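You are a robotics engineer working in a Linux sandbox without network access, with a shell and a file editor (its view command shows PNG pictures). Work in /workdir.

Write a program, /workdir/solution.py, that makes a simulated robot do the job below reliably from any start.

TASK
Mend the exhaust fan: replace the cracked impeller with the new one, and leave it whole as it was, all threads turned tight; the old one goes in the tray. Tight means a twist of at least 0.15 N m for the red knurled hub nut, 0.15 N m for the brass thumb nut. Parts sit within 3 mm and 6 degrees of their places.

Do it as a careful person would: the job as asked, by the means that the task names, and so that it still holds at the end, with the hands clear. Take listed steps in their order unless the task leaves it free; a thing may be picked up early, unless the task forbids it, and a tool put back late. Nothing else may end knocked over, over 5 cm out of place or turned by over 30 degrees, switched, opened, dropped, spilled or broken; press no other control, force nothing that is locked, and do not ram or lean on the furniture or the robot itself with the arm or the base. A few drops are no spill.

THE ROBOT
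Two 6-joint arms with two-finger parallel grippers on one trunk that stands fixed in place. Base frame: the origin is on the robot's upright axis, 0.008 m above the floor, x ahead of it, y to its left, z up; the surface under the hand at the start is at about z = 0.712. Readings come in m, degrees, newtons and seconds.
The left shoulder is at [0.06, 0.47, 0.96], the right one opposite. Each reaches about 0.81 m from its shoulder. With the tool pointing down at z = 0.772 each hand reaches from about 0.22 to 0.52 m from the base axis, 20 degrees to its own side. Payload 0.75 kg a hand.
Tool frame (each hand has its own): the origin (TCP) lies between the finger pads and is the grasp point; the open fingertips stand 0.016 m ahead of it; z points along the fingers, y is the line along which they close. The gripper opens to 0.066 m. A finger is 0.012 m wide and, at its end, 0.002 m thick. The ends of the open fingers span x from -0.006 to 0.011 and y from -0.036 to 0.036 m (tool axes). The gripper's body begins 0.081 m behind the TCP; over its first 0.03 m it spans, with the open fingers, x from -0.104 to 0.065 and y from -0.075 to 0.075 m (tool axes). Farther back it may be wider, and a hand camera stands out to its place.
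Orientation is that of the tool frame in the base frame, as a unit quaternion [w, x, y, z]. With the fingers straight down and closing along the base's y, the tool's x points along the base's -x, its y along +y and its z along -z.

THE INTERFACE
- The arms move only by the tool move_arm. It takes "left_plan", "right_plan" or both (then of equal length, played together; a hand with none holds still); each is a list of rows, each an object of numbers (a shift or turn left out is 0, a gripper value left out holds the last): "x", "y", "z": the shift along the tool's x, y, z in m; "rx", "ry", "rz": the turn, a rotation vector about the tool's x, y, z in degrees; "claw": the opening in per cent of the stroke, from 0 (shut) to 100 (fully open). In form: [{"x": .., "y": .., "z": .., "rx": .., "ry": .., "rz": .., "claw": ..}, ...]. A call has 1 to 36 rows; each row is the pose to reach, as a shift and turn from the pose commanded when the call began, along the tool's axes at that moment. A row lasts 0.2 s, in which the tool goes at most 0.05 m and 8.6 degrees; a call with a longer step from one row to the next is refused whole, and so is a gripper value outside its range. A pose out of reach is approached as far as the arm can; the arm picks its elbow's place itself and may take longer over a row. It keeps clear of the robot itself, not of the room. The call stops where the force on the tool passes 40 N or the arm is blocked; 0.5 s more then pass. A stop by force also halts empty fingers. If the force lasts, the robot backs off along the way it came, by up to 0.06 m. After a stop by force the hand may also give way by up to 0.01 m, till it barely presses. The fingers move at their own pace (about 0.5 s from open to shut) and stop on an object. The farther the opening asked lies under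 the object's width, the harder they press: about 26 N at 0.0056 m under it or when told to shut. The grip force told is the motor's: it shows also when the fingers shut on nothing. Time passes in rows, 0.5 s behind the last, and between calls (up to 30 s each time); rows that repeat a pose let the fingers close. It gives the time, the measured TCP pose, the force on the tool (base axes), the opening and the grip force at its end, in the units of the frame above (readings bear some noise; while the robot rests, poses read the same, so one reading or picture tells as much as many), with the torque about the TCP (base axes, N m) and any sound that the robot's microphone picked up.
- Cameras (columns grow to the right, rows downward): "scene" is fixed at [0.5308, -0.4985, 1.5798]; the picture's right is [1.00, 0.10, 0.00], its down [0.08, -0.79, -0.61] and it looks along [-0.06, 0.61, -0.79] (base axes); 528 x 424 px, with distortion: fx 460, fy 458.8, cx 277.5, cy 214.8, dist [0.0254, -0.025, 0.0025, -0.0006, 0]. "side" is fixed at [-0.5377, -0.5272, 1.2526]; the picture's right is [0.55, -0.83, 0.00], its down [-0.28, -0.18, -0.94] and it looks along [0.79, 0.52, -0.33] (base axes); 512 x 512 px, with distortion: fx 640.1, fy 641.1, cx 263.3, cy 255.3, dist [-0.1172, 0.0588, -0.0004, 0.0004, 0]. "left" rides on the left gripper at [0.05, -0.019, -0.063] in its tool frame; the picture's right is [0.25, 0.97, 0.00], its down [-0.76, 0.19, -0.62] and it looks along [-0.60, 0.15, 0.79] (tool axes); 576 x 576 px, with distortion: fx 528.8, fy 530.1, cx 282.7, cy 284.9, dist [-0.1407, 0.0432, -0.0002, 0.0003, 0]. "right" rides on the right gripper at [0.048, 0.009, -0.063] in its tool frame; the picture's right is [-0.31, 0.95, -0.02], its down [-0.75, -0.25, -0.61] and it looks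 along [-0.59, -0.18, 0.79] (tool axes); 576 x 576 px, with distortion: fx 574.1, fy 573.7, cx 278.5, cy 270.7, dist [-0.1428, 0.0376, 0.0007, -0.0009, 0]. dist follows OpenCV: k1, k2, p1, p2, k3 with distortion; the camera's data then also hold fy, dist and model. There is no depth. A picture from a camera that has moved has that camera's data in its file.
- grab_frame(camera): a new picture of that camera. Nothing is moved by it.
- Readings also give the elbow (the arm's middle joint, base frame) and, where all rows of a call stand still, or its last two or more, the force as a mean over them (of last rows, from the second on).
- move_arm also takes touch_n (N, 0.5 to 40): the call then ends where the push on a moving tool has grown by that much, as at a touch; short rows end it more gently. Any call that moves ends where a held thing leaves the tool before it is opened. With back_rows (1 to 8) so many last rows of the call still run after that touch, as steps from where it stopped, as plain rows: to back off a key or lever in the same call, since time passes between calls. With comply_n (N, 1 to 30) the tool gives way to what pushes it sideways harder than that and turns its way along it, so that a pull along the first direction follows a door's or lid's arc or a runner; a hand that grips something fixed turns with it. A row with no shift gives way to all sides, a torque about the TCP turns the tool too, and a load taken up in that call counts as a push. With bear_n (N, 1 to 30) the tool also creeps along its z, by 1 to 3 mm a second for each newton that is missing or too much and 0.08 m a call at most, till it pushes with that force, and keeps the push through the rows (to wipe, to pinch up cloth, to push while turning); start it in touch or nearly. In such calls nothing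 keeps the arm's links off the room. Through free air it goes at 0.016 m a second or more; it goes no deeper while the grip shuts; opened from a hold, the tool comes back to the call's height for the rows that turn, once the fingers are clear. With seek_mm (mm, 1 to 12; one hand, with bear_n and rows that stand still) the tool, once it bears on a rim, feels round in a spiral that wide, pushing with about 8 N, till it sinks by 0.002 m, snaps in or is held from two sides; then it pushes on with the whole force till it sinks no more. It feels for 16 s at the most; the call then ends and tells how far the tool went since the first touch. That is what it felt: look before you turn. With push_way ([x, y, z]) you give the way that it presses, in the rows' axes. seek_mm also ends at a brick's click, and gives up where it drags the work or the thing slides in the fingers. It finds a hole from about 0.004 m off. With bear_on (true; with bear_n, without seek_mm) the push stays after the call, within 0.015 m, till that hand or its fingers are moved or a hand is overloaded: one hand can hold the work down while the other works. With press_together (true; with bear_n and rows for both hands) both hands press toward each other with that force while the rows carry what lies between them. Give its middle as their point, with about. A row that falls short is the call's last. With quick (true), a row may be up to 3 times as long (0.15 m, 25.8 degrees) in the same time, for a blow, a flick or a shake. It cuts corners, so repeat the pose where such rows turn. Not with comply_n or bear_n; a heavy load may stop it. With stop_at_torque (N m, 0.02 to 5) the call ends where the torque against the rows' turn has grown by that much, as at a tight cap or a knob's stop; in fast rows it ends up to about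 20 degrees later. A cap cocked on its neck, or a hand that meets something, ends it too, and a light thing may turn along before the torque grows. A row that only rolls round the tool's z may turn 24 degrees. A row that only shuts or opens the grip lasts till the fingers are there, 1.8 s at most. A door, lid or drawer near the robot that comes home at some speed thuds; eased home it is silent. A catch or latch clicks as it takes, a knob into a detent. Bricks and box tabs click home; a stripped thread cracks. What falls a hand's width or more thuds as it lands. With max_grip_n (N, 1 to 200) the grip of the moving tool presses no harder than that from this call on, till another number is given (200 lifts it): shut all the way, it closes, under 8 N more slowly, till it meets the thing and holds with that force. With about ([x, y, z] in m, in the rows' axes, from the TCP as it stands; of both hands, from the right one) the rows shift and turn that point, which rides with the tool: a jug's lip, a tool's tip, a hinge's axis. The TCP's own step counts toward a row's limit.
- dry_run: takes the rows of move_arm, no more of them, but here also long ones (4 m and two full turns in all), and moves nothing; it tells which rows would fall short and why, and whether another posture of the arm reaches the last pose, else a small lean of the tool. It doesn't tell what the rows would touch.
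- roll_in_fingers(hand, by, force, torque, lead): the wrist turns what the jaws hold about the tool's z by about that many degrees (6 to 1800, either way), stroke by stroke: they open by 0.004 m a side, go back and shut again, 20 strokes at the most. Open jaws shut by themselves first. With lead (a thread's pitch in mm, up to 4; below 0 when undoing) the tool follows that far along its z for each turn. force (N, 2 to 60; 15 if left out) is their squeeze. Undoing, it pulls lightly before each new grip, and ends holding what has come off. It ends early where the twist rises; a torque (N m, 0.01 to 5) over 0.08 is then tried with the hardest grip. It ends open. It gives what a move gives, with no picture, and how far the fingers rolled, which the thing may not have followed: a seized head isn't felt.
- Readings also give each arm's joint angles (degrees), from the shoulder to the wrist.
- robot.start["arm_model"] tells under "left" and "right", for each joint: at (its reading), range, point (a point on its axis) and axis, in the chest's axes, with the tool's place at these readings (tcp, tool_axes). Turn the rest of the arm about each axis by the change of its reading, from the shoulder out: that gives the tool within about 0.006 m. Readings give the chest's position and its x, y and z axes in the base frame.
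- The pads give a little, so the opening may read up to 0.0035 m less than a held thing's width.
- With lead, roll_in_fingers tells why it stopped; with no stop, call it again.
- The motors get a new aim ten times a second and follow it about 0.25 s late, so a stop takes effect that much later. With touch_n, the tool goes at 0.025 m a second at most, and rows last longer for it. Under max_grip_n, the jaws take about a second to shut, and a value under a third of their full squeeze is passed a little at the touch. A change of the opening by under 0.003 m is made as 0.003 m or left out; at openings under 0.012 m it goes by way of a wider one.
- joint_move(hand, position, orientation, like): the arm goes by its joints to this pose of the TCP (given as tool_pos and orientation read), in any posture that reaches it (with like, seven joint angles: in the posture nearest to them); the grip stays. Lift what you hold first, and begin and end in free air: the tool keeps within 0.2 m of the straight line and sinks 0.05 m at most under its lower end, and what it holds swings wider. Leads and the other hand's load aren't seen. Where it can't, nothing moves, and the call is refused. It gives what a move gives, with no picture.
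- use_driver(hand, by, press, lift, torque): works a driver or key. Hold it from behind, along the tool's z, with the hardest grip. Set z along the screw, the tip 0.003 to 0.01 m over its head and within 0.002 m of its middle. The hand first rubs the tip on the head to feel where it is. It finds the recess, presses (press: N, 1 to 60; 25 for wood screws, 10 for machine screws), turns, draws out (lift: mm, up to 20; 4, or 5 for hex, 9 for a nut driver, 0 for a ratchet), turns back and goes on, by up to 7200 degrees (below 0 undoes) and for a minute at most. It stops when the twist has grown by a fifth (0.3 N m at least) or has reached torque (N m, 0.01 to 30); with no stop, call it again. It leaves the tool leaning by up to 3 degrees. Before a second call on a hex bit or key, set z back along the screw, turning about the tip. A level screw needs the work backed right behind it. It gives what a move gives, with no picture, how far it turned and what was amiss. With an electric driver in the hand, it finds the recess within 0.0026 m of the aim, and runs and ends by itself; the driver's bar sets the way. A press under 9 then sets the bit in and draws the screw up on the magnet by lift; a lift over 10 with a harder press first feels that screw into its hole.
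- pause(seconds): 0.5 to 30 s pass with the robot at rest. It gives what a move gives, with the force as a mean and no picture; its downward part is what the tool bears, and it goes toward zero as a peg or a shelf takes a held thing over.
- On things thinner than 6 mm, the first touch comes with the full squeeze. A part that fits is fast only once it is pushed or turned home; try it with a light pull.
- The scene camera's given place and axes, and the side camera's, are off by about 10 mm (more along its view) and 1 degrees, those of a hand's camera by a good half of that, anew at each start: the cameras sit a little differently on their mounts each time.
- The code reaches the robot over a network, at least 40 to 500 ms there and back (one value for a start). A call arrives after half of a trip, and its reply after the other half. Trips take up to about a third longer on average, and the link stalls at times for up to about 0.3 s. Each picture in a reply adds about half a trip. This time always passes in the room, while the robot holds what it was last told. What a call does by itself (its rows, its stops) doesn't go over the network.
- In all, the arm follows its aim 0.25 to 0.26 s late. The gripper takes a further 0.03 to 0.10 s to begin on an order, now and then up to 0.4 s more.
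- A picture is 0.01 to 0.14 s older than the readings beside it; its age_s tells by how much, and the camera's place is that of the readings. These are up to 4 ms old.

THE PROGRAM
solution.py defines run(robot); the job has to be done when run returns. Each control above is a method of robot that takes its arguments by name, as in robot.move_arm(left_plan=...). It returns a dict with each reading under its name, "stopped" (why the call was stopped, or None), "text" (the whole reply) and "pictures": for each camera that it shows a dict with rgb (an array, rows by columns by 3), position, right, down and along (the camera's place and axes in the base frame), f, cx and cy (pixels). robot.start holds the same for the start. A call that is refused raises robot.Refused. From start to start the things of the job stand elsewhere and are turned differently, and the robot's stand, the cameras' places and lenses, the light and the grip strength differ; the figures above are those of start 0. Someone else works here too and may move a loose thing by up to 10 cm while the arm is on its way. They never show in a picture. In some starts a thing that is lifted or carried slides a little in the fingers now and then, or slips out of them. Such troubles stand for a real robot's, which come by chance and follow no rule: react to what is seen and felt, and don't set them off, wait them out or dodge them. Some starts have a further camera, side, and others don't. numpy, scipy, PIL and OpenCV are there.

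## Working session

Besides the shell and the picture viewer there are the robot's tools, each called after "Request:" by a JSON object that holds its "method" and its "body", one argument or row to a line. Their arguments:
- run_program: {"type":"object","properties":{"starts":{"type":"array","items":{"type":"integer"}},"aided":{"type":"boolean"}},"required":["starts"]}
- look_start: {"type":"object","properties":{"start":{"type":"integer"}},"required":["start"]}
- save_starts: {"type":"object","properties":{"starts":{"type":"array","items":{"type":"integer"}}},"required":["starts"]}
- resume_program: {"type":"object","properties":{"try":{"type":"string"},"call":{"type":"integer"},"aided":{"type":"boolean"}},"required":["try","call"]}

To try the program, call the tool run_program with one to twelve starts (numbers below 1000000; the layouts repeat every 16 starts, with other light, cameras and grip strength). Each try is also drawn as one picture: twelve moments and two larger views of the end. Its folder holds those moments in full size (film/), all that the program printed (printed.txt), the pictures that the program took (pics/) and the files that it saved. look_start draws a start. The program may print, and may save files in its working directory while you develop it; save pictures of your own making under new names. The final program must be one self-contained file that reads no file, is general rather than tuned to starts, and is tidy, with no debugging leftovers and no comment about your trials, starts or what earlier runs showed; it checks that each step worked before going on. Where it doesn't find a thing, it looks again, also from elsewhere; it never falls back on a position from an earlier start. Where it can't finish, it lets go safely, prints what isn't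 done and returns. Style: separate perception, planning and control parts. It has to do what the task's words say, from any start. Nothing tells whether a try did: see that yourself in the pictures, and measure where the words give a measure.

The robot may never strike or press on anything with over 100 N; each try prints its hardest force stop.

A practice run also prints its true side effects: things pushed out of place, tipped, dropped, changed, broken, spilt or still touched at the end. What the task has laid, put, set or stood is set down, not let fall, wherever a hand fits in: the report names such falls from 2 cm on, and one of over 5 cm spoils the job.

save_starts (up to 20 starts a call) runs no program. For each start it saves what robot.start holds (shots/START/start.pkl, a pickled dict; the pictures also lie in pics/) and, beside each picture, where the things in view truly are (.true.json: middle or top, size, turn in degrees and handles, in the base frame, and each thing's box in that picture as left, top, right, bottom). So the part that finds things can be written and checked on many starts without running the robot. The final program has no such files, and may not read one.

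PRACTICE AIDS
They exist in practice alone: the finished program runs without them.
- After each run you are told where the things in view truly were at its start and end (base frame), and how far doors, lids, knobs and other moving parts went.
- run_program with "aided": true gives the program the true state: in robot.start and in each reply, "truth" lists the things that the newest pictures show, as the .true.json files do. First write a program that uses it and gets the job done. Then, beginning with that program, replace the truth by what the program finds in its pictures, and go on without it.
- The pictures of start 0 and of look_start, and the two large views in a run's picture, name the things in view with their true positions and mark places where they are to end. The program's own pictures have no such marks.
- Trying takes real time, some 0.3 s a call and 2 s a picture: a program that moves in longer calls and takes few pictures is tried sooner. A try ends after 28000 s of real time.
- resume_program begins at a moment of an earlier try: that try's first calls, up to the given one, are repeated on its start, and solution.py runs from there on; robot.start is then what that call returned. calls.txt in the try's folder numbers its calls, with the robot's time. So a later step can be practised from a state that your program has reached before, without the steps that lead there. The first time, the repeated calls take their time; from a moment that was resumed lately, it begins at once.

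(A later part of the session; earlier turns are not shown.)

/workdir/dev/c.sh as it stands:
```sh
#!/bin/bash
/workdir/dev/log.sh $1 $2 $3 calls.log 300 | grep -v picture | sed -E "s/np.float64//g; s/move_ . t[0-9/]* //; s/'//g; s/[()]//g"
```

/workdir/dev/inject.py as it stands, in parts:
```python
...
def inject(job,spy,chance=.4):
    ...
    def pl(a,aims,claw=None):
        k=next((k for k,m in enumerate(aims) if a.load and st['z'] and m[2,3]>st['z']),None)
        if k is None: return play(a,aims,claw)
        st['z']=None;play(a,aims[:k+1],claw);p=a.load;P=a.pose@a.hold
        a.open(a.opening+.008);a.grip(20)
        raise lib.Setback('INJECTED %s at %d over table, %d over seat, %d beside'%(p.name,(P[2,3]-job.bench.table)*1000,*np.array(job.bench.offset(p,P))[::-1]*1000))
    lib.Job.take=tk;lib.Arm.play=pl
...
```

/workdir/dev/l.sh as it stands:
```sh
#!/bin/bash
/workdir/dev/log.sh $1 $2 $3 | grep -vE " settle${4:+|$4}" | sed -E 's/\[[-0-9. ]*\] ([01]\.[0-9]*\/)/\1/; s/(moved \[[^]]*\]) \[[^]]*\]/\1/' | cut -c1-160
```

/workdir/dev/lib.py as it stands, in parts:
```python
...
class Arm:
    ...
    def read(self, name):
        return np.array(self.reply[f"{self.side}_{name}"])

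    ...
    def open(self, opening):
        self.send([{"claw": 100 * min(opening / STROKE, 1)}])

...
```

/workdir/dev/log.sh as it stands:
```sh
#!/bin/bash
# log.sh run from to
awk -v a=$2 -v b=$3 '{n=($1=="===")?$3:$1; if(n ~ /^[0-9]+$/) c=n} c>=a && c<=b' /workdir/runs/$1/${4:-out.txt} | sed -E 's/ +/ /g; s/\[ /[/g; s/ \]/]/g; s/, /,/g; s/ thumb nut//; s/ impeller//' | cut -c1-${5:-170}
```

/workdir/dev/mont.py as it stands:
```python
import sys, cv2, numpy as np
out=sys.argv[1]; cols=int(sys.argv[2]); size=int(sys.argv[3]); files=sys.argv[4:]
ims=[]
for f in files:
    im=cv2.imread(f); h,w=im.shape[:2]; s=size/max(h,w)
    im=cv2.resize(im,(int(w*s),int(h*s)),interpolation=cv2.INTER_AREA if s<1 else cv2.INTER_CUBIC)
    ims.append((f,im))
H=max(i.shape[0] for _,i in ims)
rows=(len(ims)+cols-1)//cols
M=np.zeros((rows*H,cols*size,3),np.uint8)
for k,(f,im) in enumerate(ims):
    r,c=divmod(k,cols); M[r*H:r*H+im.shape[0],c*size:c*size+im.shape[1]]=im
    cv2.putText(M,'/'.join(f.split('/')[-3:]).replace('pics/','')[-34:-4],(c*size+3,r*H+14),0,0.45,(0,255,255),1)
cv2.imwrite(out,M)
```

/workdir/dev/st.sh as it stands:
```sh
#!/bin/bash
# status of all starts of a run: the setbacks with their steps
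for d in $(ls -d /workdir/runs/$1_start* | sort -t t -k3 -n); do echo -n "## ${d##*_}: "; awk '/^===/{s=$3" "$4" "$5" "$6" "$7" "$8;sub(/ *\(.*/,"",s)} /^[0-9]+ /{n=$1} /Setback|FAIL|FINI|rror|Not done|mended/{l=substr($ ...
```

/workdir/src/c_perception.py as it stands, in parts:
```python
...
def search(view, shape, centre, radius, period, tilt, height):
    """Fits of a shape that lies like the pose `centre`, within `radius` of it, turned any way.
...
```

Request:
{"method": "run_program", "body": {
  "starts": [48,54,60,61,65,69,72,73,75,78,79,68],
  "aided": true
}}

```text
start 48: the program ran to its end; ended at 1556 s after 897 calls; force stops 0; side effects: none; picture: runs/034_start48/film.png
truly, at the start (base frame, m): new impeller middle [0.441, 0.078, 0.727], turned 40.0 degrees; brass collar middle [0.526, 0.205, 0.778], turned -118.0 degrees; wire guard middle [0.526, 0.205, 0.798], turned -73.0 degrees; red knurled hub nut middle [0.526, 0.205, 0.793], turned -118.0 degrees; brass thumb nut middle [0.496, 0.299, 0.785], turned -118.0 degrees; brass thumb nut middle [0.556, 0.11, 0.785], turned -118.0 degrees; cracked impeller middle [0.525, 0.202, 0.759], turned -118.0 degrees; fan scrap top [0.387, -0.118, 0.716], turned -81.0 degrees; green exhaust fan middle [0.526, 0.205, 0.753], turned -118.0 degrees; tray middle [0.387, -0.118, 0.722], turned -81.0 degrees
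truly, at the end (base frame, m): new impeller middle [0.525, 0.207, 0.759], turned 26.0 degrees; brass collar middle [0.522, 0.206, 0.778], turned -117.0 degrees; wire guard middle [0.522, 0.205, 0.798], turned -72.0 degrees; red knurled hub nut middle [0.522, 0.206, 0.793], turned -106.0 degrees; brass thumb nut middle [0.491, 0.3, 0.785], turned 43.0 degrees; brass thumb nut middle [0.552, 0.112, 0.785], turned -146.0 degrees; cracked impeller middle [0.386, -0.123, 0.731], turned -109.0 degrees; fan scrap top [0.387, -0.118, 0.716], turned -81.0 degrees; lead's lamp holder middle [0.511, -0.362, 0.729], turned 114.0 degrees; lamp holder push bar middle [0.512, -0.365, 0.729], slid to -0.003 (shut -0.003, open 0.003); holder box middle [0.555, -0.504, 0.746], turned -103.0 degrees; fan plate box middle [0.551, -0.628, 0.769], turned -52.0 degrees; screw box middle [0.555, -0.259, 0.731], turned -97.0 degrees; green exhaust fan middle [0.522, 0.206, 0.753], turned -117.0 degrees; white cable coil middle [0.548, -0.631, 0.734], turned -102.0 degrees; white carrier bag middle [0.65, -0.59, 0.777]
truly, parts that move: lamp holder push bar slides from -3 (shut) to 3 (open) mm: -3 at the start, -3 to -3 on the way, -3 at the end

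start 54: the program ran to its end; ended at 1918 s after 889 calls; force stops 0; side effects: none; picture: runs/034_start54/film.png
truly, at the start (base frame, m): new impeller middle [0.318, -0.097, 0.74], turned -44.0 degrees; wire guard middle [0.36, 0.306, 0.809], turned -42.0 degrees; red knurled hub nut middle [0.36, 0.306, 0.805], turned -87.0 degrees; brass thumb nut middle [0.287, 0.372, 0.797], turned -87.0 degrees; brass thumb nut middle [0.432, 0.24, 0.797], turned -87.0 degrees; cracked impeller middle [0.36, 0.303, 0.771], turned -87.0 degrees; fan scrap top [0.327, 0.106, 0.729], turned -78.0 degrees; tray middle [0.327, 0.106, 0.734], turned -78.0 degrees; green exhaust fan middle [0.36, 0.306, 0.765], turned -87.0 degrees; batten holder middle [0.513, -0.011, 0.747], turned -88.0 degrees; see-through carrier bag middle [0.539, -0.063, 0.783]; batten holder middle [0.514, -0.08, 0.747], turned -88.0 degrees; wide yellow tape roll middle [0.554, 0.059, 0.758], turned -88.0 degrees; screw box middle [0.525, -0.151, 0.743], turned -83.0 degrees; exhaust fan leaflet middle [0.651, 0.478, 0.858], turned -82.0 degrees; ceiling rose middle [0.601, -0.052, 0.779], turned -88.0 degrees
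truly, at the end (base frame, m): new impeller middle [0.357, 0.312, 0.771], turned 56.0 degrees; wire guard middle [0.356, 0.31, 0.809], turned -43.0 degrees; red knurled hub nut middle [0.355, 0.31, 0.805], turned -70.0 degrees; brass thumb nut middle [0.283, 0.376, 0.797], turned 118.0 degrees; brass thumb nut middle [0.426, 0.243, 0.797], turned -51.0 degrees; cracked impeller middle [0.325, 0.106, 0.743], turned -104.0 degrees; fan scrap top [0.327, 0.106, 0.729], turned -78.0 degrees; green exhaust fan middle [0.355, 0.31, 0.765], turned -88.0 degrees; lead's lamp holder middle [0.519, -0.296, 0.742], turned 152.0 degrees; holder box middle [0.588, -0.387, 0.759], turned -88.0 degrees; exhaust fan leaflet middle [0.651, 0.478, 0.858], turned -82.0 degrees; fan plate box middle [0.616, -0.508, 0.781], turned -38.0 degrees; white cable coil middle [0.614, -0.512, 0.746], turned -88.0 degrees; tray middle [0.327, 0.106, 0.734], turned -78.0 degrees; white carrier bag middle [0.703, -0.444, 0.79]; screw box middle [0.525, -0.151, 0.743], turned -83.0 degrees
truly, parts that move: lamp holder push bar slides from -3 (shut) to 3 (open) mm: -3 at the start, -3 to -3 on the way, -3 at the end

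start 60: the program ran to its end; ended at 1838 s after 932 calls; force stops 0; side effects: none; picture: runs/034_start60/film.png
truly, at the start (base frame, m): new impeller middle [0.35, 0.071, 0.727], turned 52.0 degrees; brass collar middle [0.389, 0.25, 0.776], turned -82.0 degrees; wire guard middle [0.389, 0.25, 0.795], turned -37.0 degrees; red knurled hub nut middle [0.389, 0.25, 0.79], turned -82.0 degrees; brass thumb nut middle [0.312, 0.308, 0.782], turned -82.0 degrees; brass thumb nut middle [0.466, 0.192, 0.782], turned -82.0 degrees; cracked impeller middle [0.389, 0.247, 0.757], turned -82.0 degrees; fan scrap top [0.377, -0.1, 0.716], turned -104.0 degrees; green exhaust fan middle [0.389, 0.25, 0.751], turned -82.0 degrees; tray middle [0.377, -0.1, 0.722], turned -104.0 degrees; see-through carrier bag middle [0.575, -0.1, 0.771]; batten holder middle [0.549, -0.048, 0.733], turned -88.0 degrees; wide yellow tape roll middle [0.59, 0.021, 0.743], turned -88.0 degrees; batten holder middle [0.55, -0.117, 0.733], turned -88.0 degrees; ceiling rose middle [0.637, -0.088, 0.766], turned -88.0 degrees; screw box middle [0.561, -0.188, 0.731], turned -83.0 degrees
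truly, at the end (base frame, m): new impeller middle [0.387, 0.258, 0.757], turned 62.0 degrees; brass collar middle [0.385, 0.256, 0.776], turned -87.0 degrees; wire guard middle [0.385, 0.256, 0.795], turned -37.0 degrees; red knurled hub nut middle [0.385, 0.256, 0.791], turned -160.0 degrees; brass thumb nut middle [0.308, 0.313, 0.782], turned -174.0 degrees; brass thumb nut middle [0.462, 0.198, 0.782], turned -48.0 degrees; cracked impeller middle [0.379, -0.097, 0.73], turned 172.0 degrees; fan scrap top [0.377, -0.1, 0.716], turned -104.0 degrees; green exhaust fan middle [0.385, 0.256, 0.751], turned -82.0 degrees; lead's lamp holder middle [0.54, -0.334, 0.729], turned 138.0 degrees; lamp holder push bar middle [0.542, -0.337, 0.729], slid to -0.003 (shut -0.003, open 0.003); holder box middle [0.625, -0.424, 0.744], turned -88.0 degrees; fan plate box middle [0.65, -0.549, 0.768], turned -41.0 degrees; exhaust fan leaflet middle [0.712, 0.334, 0.845], turned -103.0 degrees; screw box middle [0.561, -0.188, 0.731], turned -83.0 degrees; white cable coil middle [0.652, -0.551, 0.733], turned -89.0 degrees
truly, parts that move: lamp holder push bar slides from -3 (shut) to 3 (open) mm: -3 at the start, -3 to -3 on the way, -3 at the end

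start 61: the program ran to its end; ended at 1626 s after 862 calls; force stops 0; side effects: none; picture: runs/034_start61/film.png
truly, at the start (base frame, m): new impeller middle [0.414, 0.111, 0.731], turned -83.0 degrees; brass collar middle [0.457, 0.3, 0.78], turned -73.0 degrees; wire guard middle [0.457, 0.3, 0.798], turned -28.0 degrees; red knurled hub nut middle [0.457, 0.3, 0.794], turned -73.0 degrees; brass thumb nut middle [0.373, 0.344, 0.786], turned -73.0 degrees; brass thumb nut middle [0.54, 0.255, 0.786], turned -73.0 degrees; cracked impeller middle [0.458, 0.297, 0.761], turned -73.0 degrees; fan scrap top [0.441, -0.054, 0.721], turned -85.0 degrees; tray middle [0.441, -0.054, 0.727], turned -85.0 degrees; green exhaust fan middle [0.457, 0.3, 0.755], turned -73.0 degrees; batten holder middle [0.616, -0.011, 0.737], turned -84.0 degrees; see-through carrier bag middle [0.644, -0.062, 0.775]; batten holder middle [0.621, -0.08, 0.737], turned -84.0 degrees; wide yellow tape roll middle [0.652, 0.061, 0.747], turned -84.0 degrees; exhaust fan leaflet middle [0.712, 0.463, 0.849], turned -85.0 degrees; screw box middle [0.638, -0.15, 0.735], turned -79.0 degrees
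truly, at the end (base frame, m): new impeller middle [0.444, 0.303, 0.761], turned -73.0 degrees; brass collar middle [0.443, 0.305, 0.78], turned -76.0 degrees; wire guard middle [0.444, 0.306, 0.798], turned -26.0 degrees; red knurled hub nut middle [0.443, 0.306, 0.794], turned 9.0 degrees; brass thumb nut middle [0.358, 0.348, 0.786], turned -138.0 degrees; brass thumb nut middle [0.528, 0.263, 0.786], turned 23.0 degrees; cracked impeller middle [0.44, -0.055, 0.735], turned -104.0 degrees; fan scrap top [0.441, -0.054, 0.721], turned -85.0 degrees; green exhaust fan middle [0.443, 0.306, 0.755], turned -71.0 degrees; exhaust fan leaflet middle [0.714, 0.463, 0.849], turned -86.0 degrees

start 65: the program ran to its end; ended at 1841 s after 986 calls; force stops 0; side effects: none; picture: runs/034_start65/film.png
truly, at the start (base frame, m): new impeller middle [0.438, 0.075, 0.736], turned 19.0 degrees; brass collar middle [0.44, 0.273, 0.787], turned -83.0 degrees; wire guard middle [0.44, 0.273, 0.807], turned -38.0 degrees; red knurled hub nut middle [0.44, 0.273, 0.802], turned -83.0 degrees; brass thumb nut middle [0.362, 0.334, 0.794], turned -83.0 degrees; brass thumb nut middle [0.517, 0.212, 0.794], turned -83.0 degrees; cracked impeller middle [0.44, 0.27, 0.768], turned -83.0 degrees; fan scrap top [0.447, -0.086, 0.726], turned -102.0 degrees; green exhaust fan middle [0.44, 0.273, 0.762], turned -83.0 degrees; tray middle [0.447, -0.086, 0.732], turned -102.0 degrees; exhaust fan leaflet middle [0.744, 0.418, 0.854], turned -81.0 degrees
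truly, at the end (base frame, m): new impeller middle [0.429, 0.278, 0.768], turned 58.0 degrees; brass collar middle [0.427, 0.275, 0.787], turned -127.0 degrees; wire guard middle [0.428, 0.275, 0.807], turned -39.0 degrees; red knurled hub nut middle [0.427, 0.275, 0.802], turned 61.0 degrees; brass thumb nut middle [0.35, 0.338, 0.794], turned 72.0 degrees; brass thumb nut middle [0.503, 0.213, 0.794], turned 109.0 degrees; cracked impeller middle [0.438, -0.093, 0.74], turned -114.0 degrees; fan scrap top [0.447, -0.086, 0.726], turned -102.0 degrees; green exhaust fan middle [0.427, 0.275, 0.762], turned -84.0 degrees; lead's lamp holder middle [0.641, -0.298, 0.739], turned 121.0 degrees; lamp holder push bar middle [0.642, -0.301, 0.738], slid to -0.003 (shut -0.003, open 0.003)
truly, parts that move: lamp holder push bar slides from -3 (shut) to 3 (open) mm: -3 at the start, -3 to -3 on the way, -3 at the end

start 69: the program ran to its end; ended at 1357 s after 747 calls; force stops 0; side effects: none; picture: runs/034_start69/film.png
truly, at the start (base frame, m): new impeller middle [0.439, -0.144, 0.726], turned -39.0 degrees; brass collar middle [0.482, 0.26, 0.776], turned -94.0 degrees; wire guard middle [0.482, 0.26, 0.794], turned -49.0 degrees; red knurled hub nut middle [0.482, 0.26, 0.79], turned -94.0 degrees; brass thumb nut middle [0.419, 0.333, 0.782], turned -94.0 degrees; brass thumb nut middle [0.544, 0.186, 0.782], turned -94.0 degrees; cracked impeller middle [0.481, 0.256, 0.756], turned -94.0 degrees; fan scrap top [0.442, 0.047, 0.715], turned -74.0 degrees; green exhaust fan middle [0.482, 0.26, 0.751], turned -94.0 degrees; tray middle [0.442, 0.047, 0.721], turned -74.0 degrees
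truly, at the end (base frame, m): new impeller middle [0.477, 0.265, 0.756], turned 77.0 degrees; wire guard middle [0.476, 0.262, 0.795], turned -22.0 degrees; red knurled hub nut middle [0.476, 0.262, 0.79], turned -160.0 degrees; brass thumb nut middle [0.458, 0.397, 0.719], turned -166.0 degrees; brass thumb nut middle [0.662, 0.203, 0.721], turned -22.0 degrees; cracked impeller middle [0.444, 0.045, 0.73], turned -100.0 degrees; fan scrap top [0.442, 0.047, 0.715], turned -74.0 degrees; green exhaust fan middle [0.476, 0.262, 0.751], turned -67.0 degrees; lead's lamp holder middle [0.617, -0.354, 0.728], turned 143.0 degrees; lamp holder push bar middle [0.619, -0.356, 0.728], slid to -0.003 (shut -0.003, open 0.003); holder box middle [0.673, -0.461, 0.745], turned -90.0 degrees
truly, parts that move: lamp holder push bar slides from -3 (shut) to 3 (open) mm: -3 at the start, -3 to -3 on the way, -3 at the end

start 72: the program ran to its end; ended at 1839 s after 1041 calls; force stops 0; side effects: none; picture: runs/034_start72/film.png
truly, at the start (base frame, m): new impeller middle [0.361, -0.174, 0.738], turned 69.0 degrees; brass collar middle [0.419, 0.17, 0.787], turned -72.0 degrees; wire guard middle [0.419, 0.17, 0.805], turned -27.0 degrees; red knurled hub nut middle [0.419, 0.17, 0.8], turned -72.0 degrees; brass thumb nut middle [0.337, 0.213, 0.793], turned -72.0 degrees; brass thumb nut middle [0.502, 0.128, 0.793], turned -72.0 degrees; cracked impeller middle [0.42, 0.168, 0.768], turned -72.0 degrees; fan scrap top [0.378, -0.039, 0.728], turned -89.0 degrees; green exhaust fan middle [0.419, 0.17, 0.763], turned -72.0 degrees; tray middle [0.378, -0.039, 0.734], turned -89.0 degrees; batten holder middle [0.56, -0.142, 0.747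], turned -90.0 degrees; see-through carrier bag middle [0.584, -0.195, 0.783]; wide yellow tape roll middle [0.604, -0.074, 0.753], turned -90.0 degrees; batten holder middle [0.558, -0.211, 0.747], turned -90.0 degrees; ceiling rose middle [0.646, -0.186, 0.779], turned -90.0 degrees; screw box middle [0.566, -0.282, 0.741], turned -85.0 degrees
truly, at the end (base frame, m): new impeller middle [0.418, 0.174, 0.768], turned 67.0 degrees; brass collar middle [0.417, 0.171, 0.787], turned -64.0 degrees; wire guard middle [0.417, 0.17, 0.805], turned -32.0 degrees; red knurled hub nut middle [0.417, 0.171, 0.8], turned -87.0 degrees; brass thumb nut middle [0.338, 0.22, 0.793], turned -13.0 degrees; brass thumb nut middle [0.496, 0.122, 0.793], turned 40.0 degrees; cracked impeller middle [0.376, -0.043, 0.742], turned -108.0 degrees; fan scrap top [0.378, -0.039, 0.728], turned -89.0 degrees; lead's lamp holder middle [0.575, -0.412, 0.742], turned 123.0 degrees; lamp holder push bar middle [0.576, -0.415, 0.741], slid to -0.003 (shut -0.003, open 0.003); screw box middle [0.566, -0.282, 0.741], turned -85.0 degrees; green exhaust fan middle [0.417, 0.171, 0.763], turned -77.0 degrees; holder box middle [0.62, -0.521, 0.757], turned -90.0 degrees; batten holder middle [0.558, -0.211, 0.747], turned -90.0 degrees; see-through carrier bag middle [0.583, -0.194, 0.78]
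truly, parts that move: lamp holder push bar slides from -3 (shut) to 3 (open) mm: -3 at the start, -3 to -3 on the way, -3 at the end

start 73: the program ran to its end; ended at 1581 s after 854 calls; force stops 0; side effects: none; picture: runs/034_start73/film.png
truly, at the start (base frame, m): new impeller middle [0.308, -0.063, 0.736], turned -103.0 degrees; brass collar middle [0.386, 0.152, 0.786], turned -102.0 degrees; wire guard middle [0.386, 0.152, 0.804], turned -57.0 degrees; red knurled hub nut middle [0.386, 0.152, 0.8], turned -102.0 degrees; brass thumb nut middle [0.334, 0.232, 0.792], turned -102.0 degrees; brass thumb nut middle [0.438, 0.072, 0.792], turned -102.0 degrees; cracked impeller middle [0.386, 0.149, 0.767], turned -102.0 degrees; green exhaust fan middle [0.386, 0.152, 0.761], turned -102.0 degrees; wide yellow tape roll middle [0.497, -0.152, 0.754], turned -103.0 degrees; batten holder middle [0.44, -0.206, 0.743], turned -103.0 degrees; see-through carrier bag middle [0.451, -0.263, 0.778]; tray middle [0.253, -0.239, 0.731], turned -118.0 degrees; batten holder middle [0.423, -0.273, 0.743], turned -103.0 degrees; ceiling rose middle [0.514, -0.269, 0.778], turned -103.0 degrees; ceiling rose middle [0.546, -0.205, 0.738], turned -103.0 degrees; exhaust fan leaflet middle [0.679, 0.16, 0.855], turned -104.0 degrees
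truly, at the end (base frame, m): new impeller middle [0.371, 0.162, 0.767], turned -101.0 degrees; brass collar middle [0.371, 0.166, 0.786], turned -114.0 degrees; wire guard middle [0.372, 0.166, 0.804], turned -56.0 degrees; red knurled hub nut middle [0.371, 0.166, 0.8], turned -138.0 degrees; brass thumb nut middle [0.317, 0.244, 0.792], turned -104.0 degrees; brass thumb nut middle [0.425, 0.087, 0.792], turned 55.0 degrees; cracked impeller middle [0.255, -0.25, 0.74], turned -116.0 degrees; lead's lamp holder middle [0.375, -0.465, 0.739], turned 131.0 degrees; lamp holder push bar middle [0.377, -0.468, 0.739], slid to -0.003 (shut -0.003, open 0.003); screw box middle [0.415, -0.344, 0.739], turned -97.0 degrees; holder box middle [0.414, -0.589, 0.754], turned -103.0 degrees; see-through carrier bag middle [0.451, -0.263, 0.778]; green lead middle [0.561, -0.478, 0.776]; batten holder middle [0.423, -0.273, 0.743], turned -103.0 degrees; drill bit box middle [0.533, -0.458, 0.746], turned -103.0 degrees; ceiling rose middle [0.514, -0.269, 0.778], turned -103.0 degrees
truly, parts that move: lamp holder push bar slides from -3 (shut) to 3 (open) mm: -3 at the start, -3 to -3 on the way, -3 at the end

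start 75: the program ran to its end; ended at 2798 s after 757 calls; force stops 0; side effects: none; picture: runs/034_start75/film.png
truly, at the start (base frame, m): new impeller middle [0.341, 0.049, 0.728], turned 114.0 degrees; brass collar middle [0.397, 0.227, 0.778], turned -92.0 degrees; wire guard middle [0.397, 0.227, 0.797], turned -47.0 degrees; red knurled hub nut middle [0.397, 0.227, 0.792], turned -92.0 degrees; brass thumb nut middle [0.331, 0.298, 0.784], turned -92.0 degrees; brass thumb nut middle [0.463, 0.156, 0.784], turned -92.0 degrees; cracked impeller middle [0.397, 0.224, 0.758], turned -92.0 degrees; fan scrap top [0.354, -0.128, 0.717], turned -108.0 degrees; tray middle [0.354, -0.128, 0.723], turned -108.0 degrees; green exhaust fan middle [0.397, 0.227, 0.753], turned -92.0 degrees; batten holder middle [0.545, -0.106, 0.735], turned -90.0 degrees; wide yellow tape roll middle [0.589, -0.038, 0.744], turned -90.0 degrees; see-through carrier bag middle [0.569, -0.159, 0.771]; batten holder middle [0.543, -0.175, 0.735], turned -90.0 degrees; ceiling rose middle [0.632, -0.15, 0.767], turned -90.0 degrees; screw box middle [0.551, -0.246, 0.731], turned -85.0 degrees
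truly, at the end (base frame, m): new impeller middle [0.341, 0.049, 0.728], turned 114.0 degrees; brass collar middle [0.394, 0.228, 0.778], turned -92.0 degrees; wire guard middle [0.389, 0.225, 0.804], turned -49.0 degrees; red knurled hub nut middle [0.394, 0.228, 0.792], turned -92.0 degrees; brass thumb nut middle [0.442, 0.364, 0.721], turned -172.0 degrees; brass thumb nut middle [0.375, 0.364, 0.721], turned 92.0 degrees; cracked impeller middle [0.394, 0.225, 0.758], turned -92.0 degrees; fan scrap top [0.354, -0.128, 0.717], turned -108.0 degrees; green exhaust fan middle [0.394, 0.228, 0.753], turned -92.0 degrees; lead's lamp holder middle [0.568, -0.386, 0.73], turned 133.0 degrees; lamp holder push bar middle [0.57, -0.388, 0.73], slid to -0.003 (shut -0.003, open 0.003); holder box middle [0.605, -0.485, 0.749], turned -90.0 degrees; screw box middle [0.551, -0.246, 0.731], turned -85.0 degrees; tray middle [0.354, -0.128, 0.723], turned -108.0 degrees; fan plate box middle [0.628, -0.607, 0.769], turned -40.0 degrees; batten holder middle [0.543, -0.175, 0.735], turned -90.0 degrees
truly, parts that move: lamp holder push bar slides from -3 (shut) to 3 (open) mm: -3 at the start, -3 to -3 on the way, -3 at the end

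start 78: the program ran to its end; ended at 1545 s after 861 calls; force stops 0; side effects: none; picture: runs/034_start78/film.png
truly, at the start (base frame, m): new impeller middle [0.457, -0.009, 0.734], turned -110.0 degrees; brass collar middle [0.5, 0.154, 0.783], turned -119.0 degrees; wire guard middle [0.5, 0.154, 0.801], turned -74.0 degrees; red knurled hub nut middle [0.5, 0.154, 0.797], turned -119.0 degrees; brass thumb nut middle [0.474, 0.245, 0.789], turned -119.0 degrees; brass thumb nut middle [0.527, 0.063, 0.789], turned -119.0 degrees; cracked impeller middle [0.499, 0.151, 0.764], turned -119.0 degrees; fan scrap top [0.336, -0.171, 0.723], turned -104.0 degrees; green exhaust fan middle [0.5, 0.154, 0.758], turned -119.0 degrees; tray middle [0.336, -0.171, 0.729], turned -104.0 degrees; batten holder middle [0.552, -0.201, 0.742], turned -102.0 degrees; see-through carrier bag middle [0.564, -0.257, 0.778]; wide yellow tape roll middle [0.609, -0.144, 0.749], turned -103.0 degrees; batten holder middle [0.535, -0.268, 0.742], turned -102.0 degrees; ceiling rose middle [0.627, -0.262, 0.772], turned -102.0 degrees; screw box middle [0.528, -0.339, 0.737], turned -97.0 degrees
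truly, at the end (base frame, m): new impeller middle [0.495, 0.154, 0.764], turned -118.0 degrees; brass collar middle [0.496, 0.156, 0.783], turned -107.0 degrees; wire guard middle [0.497, 0.156, 0.801], turned -73.0 degrees; red knurled hub nut middle [0.496, 0.157, 0.797], turned 59.0 degrees; brass thumb nut middle [0.469, 0.247, 0.789], turned -56.0 degrees; brass thumb nut middle [0.524, 0.066, 0.789], turned 151.0 degrees; cracked impeller middle [0.332, -0.177, 0.738], turned -117.0 degrees; fan scrap top [0.336, -0.171, 0.723], turned -104.0 degrees; lead's lamp holder middle [0.476, -0.477, 0.737], turned 108.0 degrees; lamp holder push bar middle [0.477, -0.48, 0.736], slid to -0.003 (shut -0.003, open 0.003); screw box middle [0.528, -0.339, 0.737], turned -97.0 degrees; holder box middle [0.53, -0.584, 0.754], turned -102.0 degrees; batten holder middle [0.535, -0.268, 0.742], turned -102.0 degrees; tray middle [0.336, -0.171, 0.729], turned -104.0 degrees; see-through carrier bag middle [0.564, -0.257, 0.778]; green exhaust fan middle [0.496, 0.157, 0.758], turned -118.0 degrees
truly, parts that move: lamp holder push bar slides from -3 (shut) to 3 (open) mm: -3 at the start, -3 to -3 on the way, -3 at the end

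start 79: the program ran to its end; ended at 2335 s after 949 calls; force stops 0; side effects: none; picture: runs/034_start79/film.png
truly, at the start (base frame, m): new impeller middle [0.278, -0.241, 0.738], turned -153.0 degrees; brass collar middle [0.438, 0.153, 0.789], turned -91.0 degrees; wire guard middle [0.438, 0.153, 0.808], turned -46.0 degrees; red knurled hub nut middle [0.438, 0.153, 0.803], turned -91.0 degrees; brass thumb nut middle [0.37, 0.223, 0.795], turned -91.0 degrees; brass thumb nut middle [0.506, 0.084, 0.795], turned -91.0 degrees; cracked impeller middle [0.438, 0.15, 0.769], turned -91.0 degrees; fan scrap top [0.382, -0.05, 0.728], turned -81.0 degrees; green exhaust fan middle [0.438, 0.153, 0.764], turned -91.0 degrees; tray middle [0.382, -0.05, 0.733], turned -81.0 degrees; batten holder middle [0.513, -0.216, 0.745], turned -102.0 degrees; see-through carrier bag middle [0.525, -0.272, 0.781]; wide yellow tape roll middle [0.569, -0.158, 0.754], turned -102.0 degrees; batten holder middle [0.497, -0.283, 0.745], turned -102.0 degrees
truly, at the end (base frame, m): new impeller middle [0.278, -0.241, 0.738], turned -153.0 degrees; wire guard middle [0.478, 0.464, 0.748], turned -30.0 degrees; red knurled hub nut middle [0.424, 0.128, 0.74], turned 175.0 degrees; brass thumb nut middle [0.429, 0.297, 0.732], turned 121.0 degrees; brass thumb nut middle [0.494, 0.301, 0.732], turned 105.0 degrees; cracked impeller middle [0.414, 0.17, 0.769], turned -89.0 degrees; fan scrap top [0.382, -0.05, 0.728], turned -81.0 degrees; lead's lamp holder middle [0.459, -0.453, 0.741], turned 140.0 degrees; lamp holder push bar middle [0.461, -0.456, 0.74], slid to -0.003 (shut -0.003, open 0.003); screw box middle [0.491, -0.354, 0.741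], turned -97.0 degrees; holder box middle [0.496, -0.599, 0.759], turned -102.0 degrees; batten holder middle [0.497, -0.283, 0.745], turned -102.0 degrees; see-through carrier bag middle [0.525, -0.272, 0.781]; green exhaust fan middle [0.414, 0.173, 0.764], turned -90.0 degrees; ceiling rose middle [0.589, -0.276, 0.776], turned -102.0 degrees; drill bit box middle [0.612, -0.465, 0.748], turned -102.0 degrees
truly, parts that move: lamp holder push bar slides from -3 (shut) to 3 (open) mm: -3 at the start, -3 to -3 on the way, -3 at the end

start 68: the program ran to its end; ended at 1700 s after 934 calls; force stops 0; side effects: none; picture: runs/034_start68/film.png
truly, at the start (base frame, m): new impeller middle [0.418, 0.062, 0.727], turned -139.0 degrees; brass collar middle [0.486, 0.243, 0.778], turned -108.0 degrees; wire guard middle [0.486, 0.243, 0.797], turned -63.0 degrees; red knurled hub nut middle [0.486, 0.243, 0.793], turned -108.0 degrees; brass thumb nut middle [0.442, 0.33, 0.785], turned -108.0 degrees; brass thumb nut middle [0.53, 0.155, 0.785], turned -108.0 degrees; cracked impeller middle [0.485, 0.24, 0.759], turned -108.0 degrees; fan scrap top [0.405, -0.164, 0.717], turned -96.0 degrees; green exhaust fan middle [0.486, 0.243, 0.753], turned -108.0 degrees; tray middle [0.405, -0.164, 0.723], turned -96.0 degrees; batten holder middle [0.583, -0.117, 0.735], turned -98.0 degrees; see-through carrier bag middle [0.599, -0.173, 0.771]; wide yellow tape roll middle [0.637, -0.056, 0.743], turned -98.0 degrees; batten holder middle [0.571, -0.185, 0.735], turned -98.0 degrees; ceiling rose middle [0.662, -0.173, 0.766], turned -98.0 degrees; screw box middle [0.569, -0.256, 0.73], turned -93.0 degrees
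truly, at the end (base frame, m): new impeller middle [0.476, 0.247, 0.759], turned -108.0 degrees; brass collar middle [0.477, 0.25, 0.778], turned -102.0 degrees; wire guard middle [0.477, 0.249, 0.797], turned -62.0 degrees; red knurled hub nut middle [0.477, 0.25, 0.793], turned -114.0 degrees; brass thumb nut middle [0.43, 0.336, 0.785], turned 3.0 degrees; brass thumb nut middle [0.524, 0.164, 0.785], turned -178.0 degrees; cracked impeller middle [0.405, -0.165, 0.732], turned -113.0 degrees; fan scrap top [0.405, -0.164, 0.717], turned -96.0 degrees; green exhaust fan middle [0.477, 0.25, 0.753], turned -107.0 degrees; lead's lamp holder middle [0.568, -0.395, 0.73], turned 111.0 degrees; lamp holder push bar middle [0.569, -0.398, 0.729], slid to -0.003 (shut -0.003, open 0.003); holder box middle [0.588, -0.501, 0.747], turned -98.0 degrees; screw box middle [0.569, -0.256, 0.73], turned -93.0 degrees; tray middle [0.405, -0.164, 0.723], turned -96.0 degrees; fan plate box middle [0.593, -0.624, 0.769], turned -48.0 degrees; white cable coil middle [0.59, -0.628, 0.734], turned -98.0 degrees
truly, parts that move: lamp holder push bar slides from -3 (shut) to 3 (open) mm: -3 at the start, -3 to -3 on the way, -3 at the end
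```

```bash
cd /workdir && dev/st.sh 034 | sed -E 's/ over table.*beside\././; s/INJECTED/INJ/g; s/stopped in row [0-9]* \(left hand\): //g; s/; the commanded pose is now//g'
```

```text
## start48: 
  [207 take off the guard] @217 INJ guard at 71.
  [332 take off the collar] @341 INJ collar at 89.
  [373 take off the cracked impeller] @384 INJ cracked impeller at 60.
  [519 fit the hub nut] @529 INJ hub nut at 41.
  [666 fit the far thumb nut] @675 INJ far thumb nut at 36.
  [882 slide the fan back] @893 FINISHED
## start54: 
  [320 take off the cracked impeller] @331 INJ cracked impeller at 45.
  [364 fit the new impeller] @369 the new impeller is not where it was.
  [482 fit the hub nut] @491 INJ hub nut at 38.
  [874 slide the fan back] @885 FINISHED
## start60: 
  [215 take off the guard] @224 INJ guard at 82.
  [332 take off the collar] @345 INJ collar at 83.
  [462 fit the collar] @473 INJ collar at 38.
  [648 fit the far thumb nut] @658 INJ far thumb nut at 38.
  [779 fit the near thumb nut] @790 INJ near thumb nut at 37.
  [917 slide the fan back] @928 FINISHED
## start61: 
  [315 take off the collar] @326 INJ collar at 87.
  [436 fit the collar] @448 INJ collar at 41.
  [858 slide the fan back] @857 FINISHED
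## start65: 
  [120 take off the far thumb] @174 INJ far thumb nut at 102. @197 the held thing left the tool 
  [343 take off the collar] @352 INJ collar at 90.
  [382 take off the cracked impeller] @393 INJ cracked impeller at 59.
  [425 fit the new impeller] @433 INJ new impeller at 11.
  [523 fit the collar] @536 INJ collar at 39.
  [860 fit the near thumb nut] @870 INJ near thumb nut at 39.
  [982 slide the fan back] @981 FINISHED
## start68: 
  [299 take off the collar] @308 INJ collar at 78.
  [338 take off the cracked impeller] @346 INJ cracked impeller at 42.
  [590 fit the guard] @598 INJ guard at 10.
  [643 fit the far thumb nut] @656 INJ far thumb nut at 42.
  [792 fit the near thumb nut] @806 INJ near thumb nut at 38.
  [930 slide the fan back] @929 FINISHED
## start69: 
  [124 take off the far thumb] @184 INJ far thumb nut at 111.
  [201 take off the guard] @207 INJ guard at 65.
  [314 take off the collar] @323 INJ collar at 83. @333 the fan is not where it was.
  [479 fit the collar] @488 INJ collar at 40.
  [524 fit the hub nut] @533 INJ hub nut at 39.
  [694 fit the far thumb nut] @694 the far thumb nut cannot be taken as it lies.+++++++ @743 FAILED fit the far thumb nut
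## start72: 
  [156 take off the far thumb] @229 INJ far thumb nut at 95. @253 the held thing left the tool + @309 the far thumb nut is not where it was.
  [417 take off the collar] @423 INJ collar at 67.
  [560 fit the collar] @570 INJ collar at 38.
  [709 fit the guard] @720 INJ guard at 40.
  [902 fit the near thumb nut] @914 INJ near thumb nut at 39.
  [1037 slide the fan back] @1036 FINISHED
## start73: 
  [324 take off the cracked impeller] @335 the held thing left the tool 
  [443 fit the collar] @453 INJ collar at 36.
  [595 fit the far thumb nut] @604 INJ far thumb nut at 40.
  [850 slide the fan back] @849 FINISHED
## start75: 
  [204 take off the guard] @217 INJ guard at 100. @230 the fan is not where it was.++++++ @718 FAILED take off the guard
## start78: 
  [332 take off the cracked impeller] @340 INJ cracked impeller at 40.
  [449 fit the collar] @462 INJ collar at 36.
  [623 fit the far thumb nut] @630 INJ far thumb nut at 9.
  [845 slide the fan back] @857 FINISHED
## start79: 
  [226 take off the guard] @238 INJ guard at 99.
  [272 take off the hub nut] @330 INJ hub nut at 93. @408 the hub nut is not where it was.++++++ @930 FAILED take off the hub nut
```

```bash
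cd /workdir && cat > dev/t54.py <<'E'
import glob,re,sys
tot=0
for d in sorted(sum([glob.glob('/workdir/runs/%s*_start*'%p) for p in sys.argv[1:]],[])):
    try: C=open(d+'/calls.log').read().split('\n');O=open(d+'/out.txt').read().split('\n')
    except: continue
    tot+=1
    def pos(l): 
        m=re.search(r'\[ *([-\d.]+) +([-\d.]+) +([-\d.]+) *\] j7',l);return m and [float(x) for x in m.groups()]
    def clk(l): return int(re.search(r' t(\d+)/',l)[1])
    for i,l in enumerate(C):
        if 'held thing left' in l:
            n=int(l.split()[0]);g=max(k for k in range(i) if "'claw': 0" in C[k]);p,q=pos(l),pos(C[g])
            act=[x.split(None,1)[1][:22] for x in O if re.match(r'\d+ (take|unscrew|set_down|thread_on|runs_down|tightens|lower)',x) and int(x.split()[0])<n][-1]
            tk=[x.split()[3] for x in O if re.match(r'\d+ approach',x) and int(x.split()[0])<n][-1]
            print(d.split('/')[-1].replace('_start',':'),n,tk,act.split()[0],'dz %.0f dxy %.0f dt %d'%(p[2]-q[2],((p[0]-q[0])**2+(p[1]-q[1])**2)**.5,clk(l)-clk(C[g])),re.search(r'row \d+',l)[0],'of',l.split()[4])
print(tot)
E
python dev/t54.py 01 02 03
```

```text
017:2 168 far take dz 29 dxy 1 dt 7 row 7 of 8
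017:8 318 new take dz 191 dxy 116 dt 65 row 6 of 12
019:12 519 far thread_on dz -2 dxy 3 dt 12 row 16 of 16
019:12 535 far thread_on dz -1 dxy 17 dt 33 row 14 of 16
019:12 549 far thread_on dz -1 dxy 20 dt 28 row 16 of 16
019:12 649 near thread_on dz -2 dxy 2 dt 12 row 16 of 16
019:12 661 near thread_on dz 1 dxy 20 dt 22 row 6 of 16
019:12 673 near thread_on dz -1 dxy 13 dt 22 row 7 of 16
019:12 686 near thread_on dz -0 dxy 18 dt 25 row 9 of 16
019:12 703 near thread_on dz 0 dxy 1 dt 9 row 14 of 16
022:14 878 far thread_on dz 91 dxy 3 dt 4 row 5 of 25
022:5 756 far thread_on dz -2 dxy 6 dt 4 row 5 of 5
026:18 248 far take dz 0 dxy 4 dt 3 row 10 of 14
032:109 373 hub unscrew dz -0 dxy 2 dt 2 row 4 of 13
032:109 705 far thread_on dz 121 dxy 3 dt 3 row 6 of 24
032:34 123 near unscrew dz 0 dxy 2 dt 2 row 6 of 15
032:34 646 far thread_on dz 105 dxy 2 dt 4 row 5 of 24
032:38 223 guard set_down dz 46 dxy 29 dt 9 row 5 of 22
032:41 715 near thread_on dz 91 dxy 1 dt 4 row 5 of 16
032:43 330 cracked take dz 14 dxy 0 dt 2 row 8 of 11
033:50 369 hub unscrew dz -0 dxy 2 dt 2 row 7 of 13
033:50 388 hub unscrew dz 0 dxy 4 dt 2 row 8 of 13
033:55 191 far unscrew dz 0 dxy 1 dt 2 row 7 of 15
033:55 928 far runs_down dz -2 dxy 3 dt 3 row 7 of 8
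033:55 943 far runs_down dz -1 dxy 4 dt 4 row 6 of 6
033:63 236 far unscrew dz -1 dxy 2 dt 2 row 5 of 13
033:63 596 cracked take dz 12 dxy 1 dt 2 row 7 of 7
034:65 202 far unscrew dz 1 dxy 8 dt 2 row 4 of 13
034:72 258 far unscrew dz 2 dxy 3 dt 2 row 5 of 13
034:72 276 far unscrew dz 0 dxy 3 dt 2 row 5 of 13
034:73 336 cracked take dz 25 dxy 1 dt 6 row 6 of 24
98
```

```bash
cd /workdir && grep "see fan" runs/034_start69/out.txt | awk '{y=$(NF-1); if(y!=p)printf "%s:%s ",$1,y; p=y}'; echo; dev/l.sh 034_start69 184 200 | cut -c1-100;  dev/l.sh 034_start69 323 345 | cut -c1-100; dev/l.sh 034_start75 217 262 | cut -c1-100
```

```text
58:y-94 115:y-95 304:y-67 568:y-66 665:y-67 
184 held [0. 0.1 0.1] 0.93/43 w22.5 F[-0.3 -0.7 -0.3] T[544,186,792] y-23 t0
184 see fan [0.3 0.9 -0.8] 0.86/151 T[481,260,711] y-95 t0
184 offset [1.3 18.4] travel 11.3
184 set_down l [520.5 396. 713.3]
Setback: INJECTED far at 111 over table,48 over seat,1 beside.
188 withdraw l
188 let_go l
193 find l far
196 see fan [0.6 -0.5 0.1] 0.82/194 T[481,260,711] y-95 t0
198 scan far [662 205 719] t44 0.97/73 T[662,203,704] y-22 t47
200 scan far [665 208 720] t46 1.00/77 T[662,203,704] y-22 t47
323 held [0.1 -0.1 0.1] 1.00/48 w19.2 F[3.1 -1. -0.2] T[476,261,784] y-67 t0
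323 see fan [-0.4 0. 0.3] 0.95/53 T[477,261,711] y-67 t0
323 offset [0.6 13.] travel 18.9
Setback: INJECTED collar at 83 over table,24 over seat,0 beside.
326 withdraw l
326 let_go l
331 find l collar
333 see fan [0.4 0.3 -0.8] 0.51/151 T[477,261,711] y-67 t0
Setback: the fan is not where it was.
333 withdraw l
336 find l fan
338 scan fan [473 265 713] t0 0.93/294 T[477,261,711] y-67 t0
340 scan fan [473 265 713] t0 0.92/294 T[477,261,711] y-67 t0
340 find l collar
342 see fan [0.8 -0.4 0.1] 0.95/241 T[477,261,711] y-67 t0
342 on pin collar [-2.4 0.7 -5.] 0.51/38 -0.1
342 pull_off l collar
342 approach l collar -26
344 see fan [0.3 -0.4 0.] 0.95/247 T[477,261,711] y-67 t0
217 held [0. -0. -0.] 0.83/142 w29.2 F[0.8 -1.4 -1.] T[393,229,799] y-47 t0
217 see fan [-0.7 0. 0.1] 0.84/67 T[394,228,713] y-92 t0
217 offset [1.4 27.7] travel 15.2
217 set_down l [457.5 531. 715.1]
Setback: INJECTED guard at 100 over table,42 over seat,2 beside.
221 withdraw l
221 let_go l
226 find l guard
228 see fan [0.2 0.3 -0.1] 0.64/154 T[394,228,713] y-92 t0
228 on pin guard [-2.9 -0.7 -2.4] 0.38/102 10.0
228 pull_off l guard
228 approach l guard -48
230 see fan [-5.1 -2.2 6.3] 0.49/145 T[394,228,713] y-92 t0
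Setback: the fan is not where it was.
230 withdraw l
233 find l fan
250 scan fan [397 221 714] t2 0.82/95 T[394,228,713] y-92 t0
```

```bash
cd /workdir && dev/l.sh 034_start69 240 304 | cut -c1-100; dev/c.sh 034_start69 252 272 | cut -c1-150; python dev/mont.py v/a.png 3 430 runs/034_start75/own/{228,230,250}.png runs/034_start69/own/{200,255}.png runs/034_start79/own/34[0-5].png
```

```text
=== STEP 240 see how the blades stand (851s)
240 find l cracked
242 see fan [-0.5 0.1 -0.1] 0.92/241 T[481,260,711] y-95 t0
242 on pin cracked [2.6 -2.8 12.4] 0.30/44 -0.2
=== STEP 243 take off the hub nut (859s)
243 pull_off l hub nut
243 approach l hub nut -26
245 see fan [0.3 -0.2 0.] 0.92/215 T[481,260,711] y-95 t0
247 see hub nut [-0.1 0.1 0.4] 0.89/93 T[481,260,780] y-95 t0 rise 0.42
249 see hub nut [0.1 -0.1 -0.4] 0.82/84 T[481,260,780] y-95 t0 rise 0.04
249 unscrew l hub nut
251 see hub nut [-0.9 0.2 -0.1] 0.74/75 T[481,260,780] y-95 t0 rise -0.04
254 press [-1.5 1. 6.2]
262 see hub nut [0.1 -0. 1.4] 0.76/78 T[481,259,781] y-124 t0 rise 1.32
267 see hub nut [-0.2 0.3 1.] 0.78/79 T[480,260,783] y-153 t0 rise 2.28
273 see hub nut [-1. 0.5 0.9] 0.78/76 T[479,260,784] y174 t0 rise 3.19
279 see hub nut [-1. 0.6 1.1] 0.82/82 T[478,261,785] y144 t0 rise 4.32
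284 see hub nut [-0.1 -0.1 1.] 0.81/80 T[478,261,786] y118 t0 rise 5.33
289 see hub nut [0.1 -0. 1.1] 0.83/80 T[478,261,787] y86 t0 rise 6.46
295 see hub nut [0.3 0. 0.9] 0.75/76 T[479,261,788] y57 t0 rise 7.35
300 see hub nut [-0.5 0.2 0.] 0.75/76 T[478,261,788] y29 t0 rise 7.35
300 take l hub nut 171
303 moved [-0.5 -0.5 -0.8] F [2.3 -1.7 0.2]
304 held [-1.7 1.7 -0.2] 0.93/56 w23.5 F[2.3 -1.7 0.2] T[476,261,801] y-33 t0
304 see fan [-1.7 0.2 0.] 0.77/105 T[477,261,711] y-67 t0
304 offset [1.1 20.4] travel 9.4
304 set_down l [520.5 396. 713.3]
252 6 {x: -1.8} [479.7 257.3 801.5] j7 -165.6 F [1.2,-0.5,-1.7] Tz -0.01 w 39.3 0.1 
253 1 {claw: 0} {max_grip_n: 200} [479.9 257.7 801.5] j7 -165.6 F [0.98,-0.99,-0.16] Tz -0.01 w 24.0 27.4 
254 3 {x: -4.4,y: -1.7,z: 13.8,ry: -1.4} [479.9 257.7 801.3] j7 -165.6 F [-1.5,1.0,6.2] Tz -0.04 w 24.0 28.3 
255 2 {rz: -35.0} [480. 257.5 801.3] j7 -130.9 F [-2.5,0.7,11.6] Tz -0.02 w 24.0 28.1 
256 2 {x: 2.8,y: 4.2,z: -13.8,rx: -1.2,ry: 1.2} [480. 257.5 801.4] j7 -130.6 F [-0.7,0.1,4.5] Tz 0.01 w 24.0 27.8 
257 1 {claw: 56.7} [480.2 258.2 801.5] j7 -130.6 F [-0.86,0.8,0.91] Tz -0.03 w 38.0 0.1 
258 1 {claw: 0} {max_grip_n: 9} [480.2 258. 801.6] j7 -130.7 F [-1.06,0.96,-0.37] Tz 0.01 w 24.5 7.8 
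259 13 {rz: -296.6} [480.3 257.8 802.4] j7 164.9 F [1.5,-0.9,3.1] Tz -0.01 w 24.5 7.8 
260 1 {claw: 56.7} [480.5 258.3 802.4] j7 165.8 F [1.04,-0.3,0.46] Tz 0.0 w 37.5 0.1 
261 15 {rz: 331.9} [480.1 257.5 802.4] j7 -165.8 F [-1.2,-0.3,-1.4] Tz -0.02 w 37.5 0.0 
263 1 {claw: 0} {max_grip_n: 9} [479.8 258. 802.4] j7 -166.1 F [-1.73,0.84,-1.66] Tz 0.01 w 23.0 7.5 
264 15 {rz: -331.9,z: -1.1} [479.8 258.2 802.9] j7 165.0 F [1.2,0.9,5.6] Tz -0.04 w 23.0 7.4 
265 1 {claw: 56.7} [480.5 257.4 802.9] j7 165.7 F [2.15,-0.9,0.8] Tz -0.01 w 38.0 0.0 
266 15 {rz: 331.9} [480.5 257.4 802.9] j7 -165.5 F [1.3,-1.3,-0.9] Tz 0.0 w 38.0 0.0 
268 6 {} [479.3 258.6 802.6] j7 -165.4 F [-0.6,-0.3,0.0] Tz 0.01 w 38.0 0.0 
269 1 {claw: 0} {max_grip_n: 9} [478.8 258.3 802.6] j7 -165.5 F [-0.17,-0.06,-0.23] Tz 0.01 w 24.3 7.8 
270 15 {rz: -331.3,z: -1.1} [478.5 259.1 802.9] j7 165.0 F [-1.9,1.3,3.9] Tz 0.0 w 24.0 7.4 
271 1 {claw: 56.7} [478.3 258.8 802.9] j7 165.5 F [0.97,-0.46,0.36] Tz -0.06 w 37.0 0.1 
272 15 {rz: 331.6} [479.3 259. 803.] j7 -165.1 F [3.1,-1.6,-0.7] Tz 0.0 w 37.0 0.1 [ WARN:0@0.055] global loadsave.cpp:275 findDecoder imread_('runs/034_start69/own/255.png'): can't open/read file: check file path/integrity
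Traceback (most recent call last):
  File "/workdir/dev/mont.py", line 5, in <module>
    im=cv2.imread(f); h,w=im.shape[:2]; s=size/max(h,w)
                          ^^^^^^^^
AttributeError: 'NoneType' object has no attribute 'shape'
```

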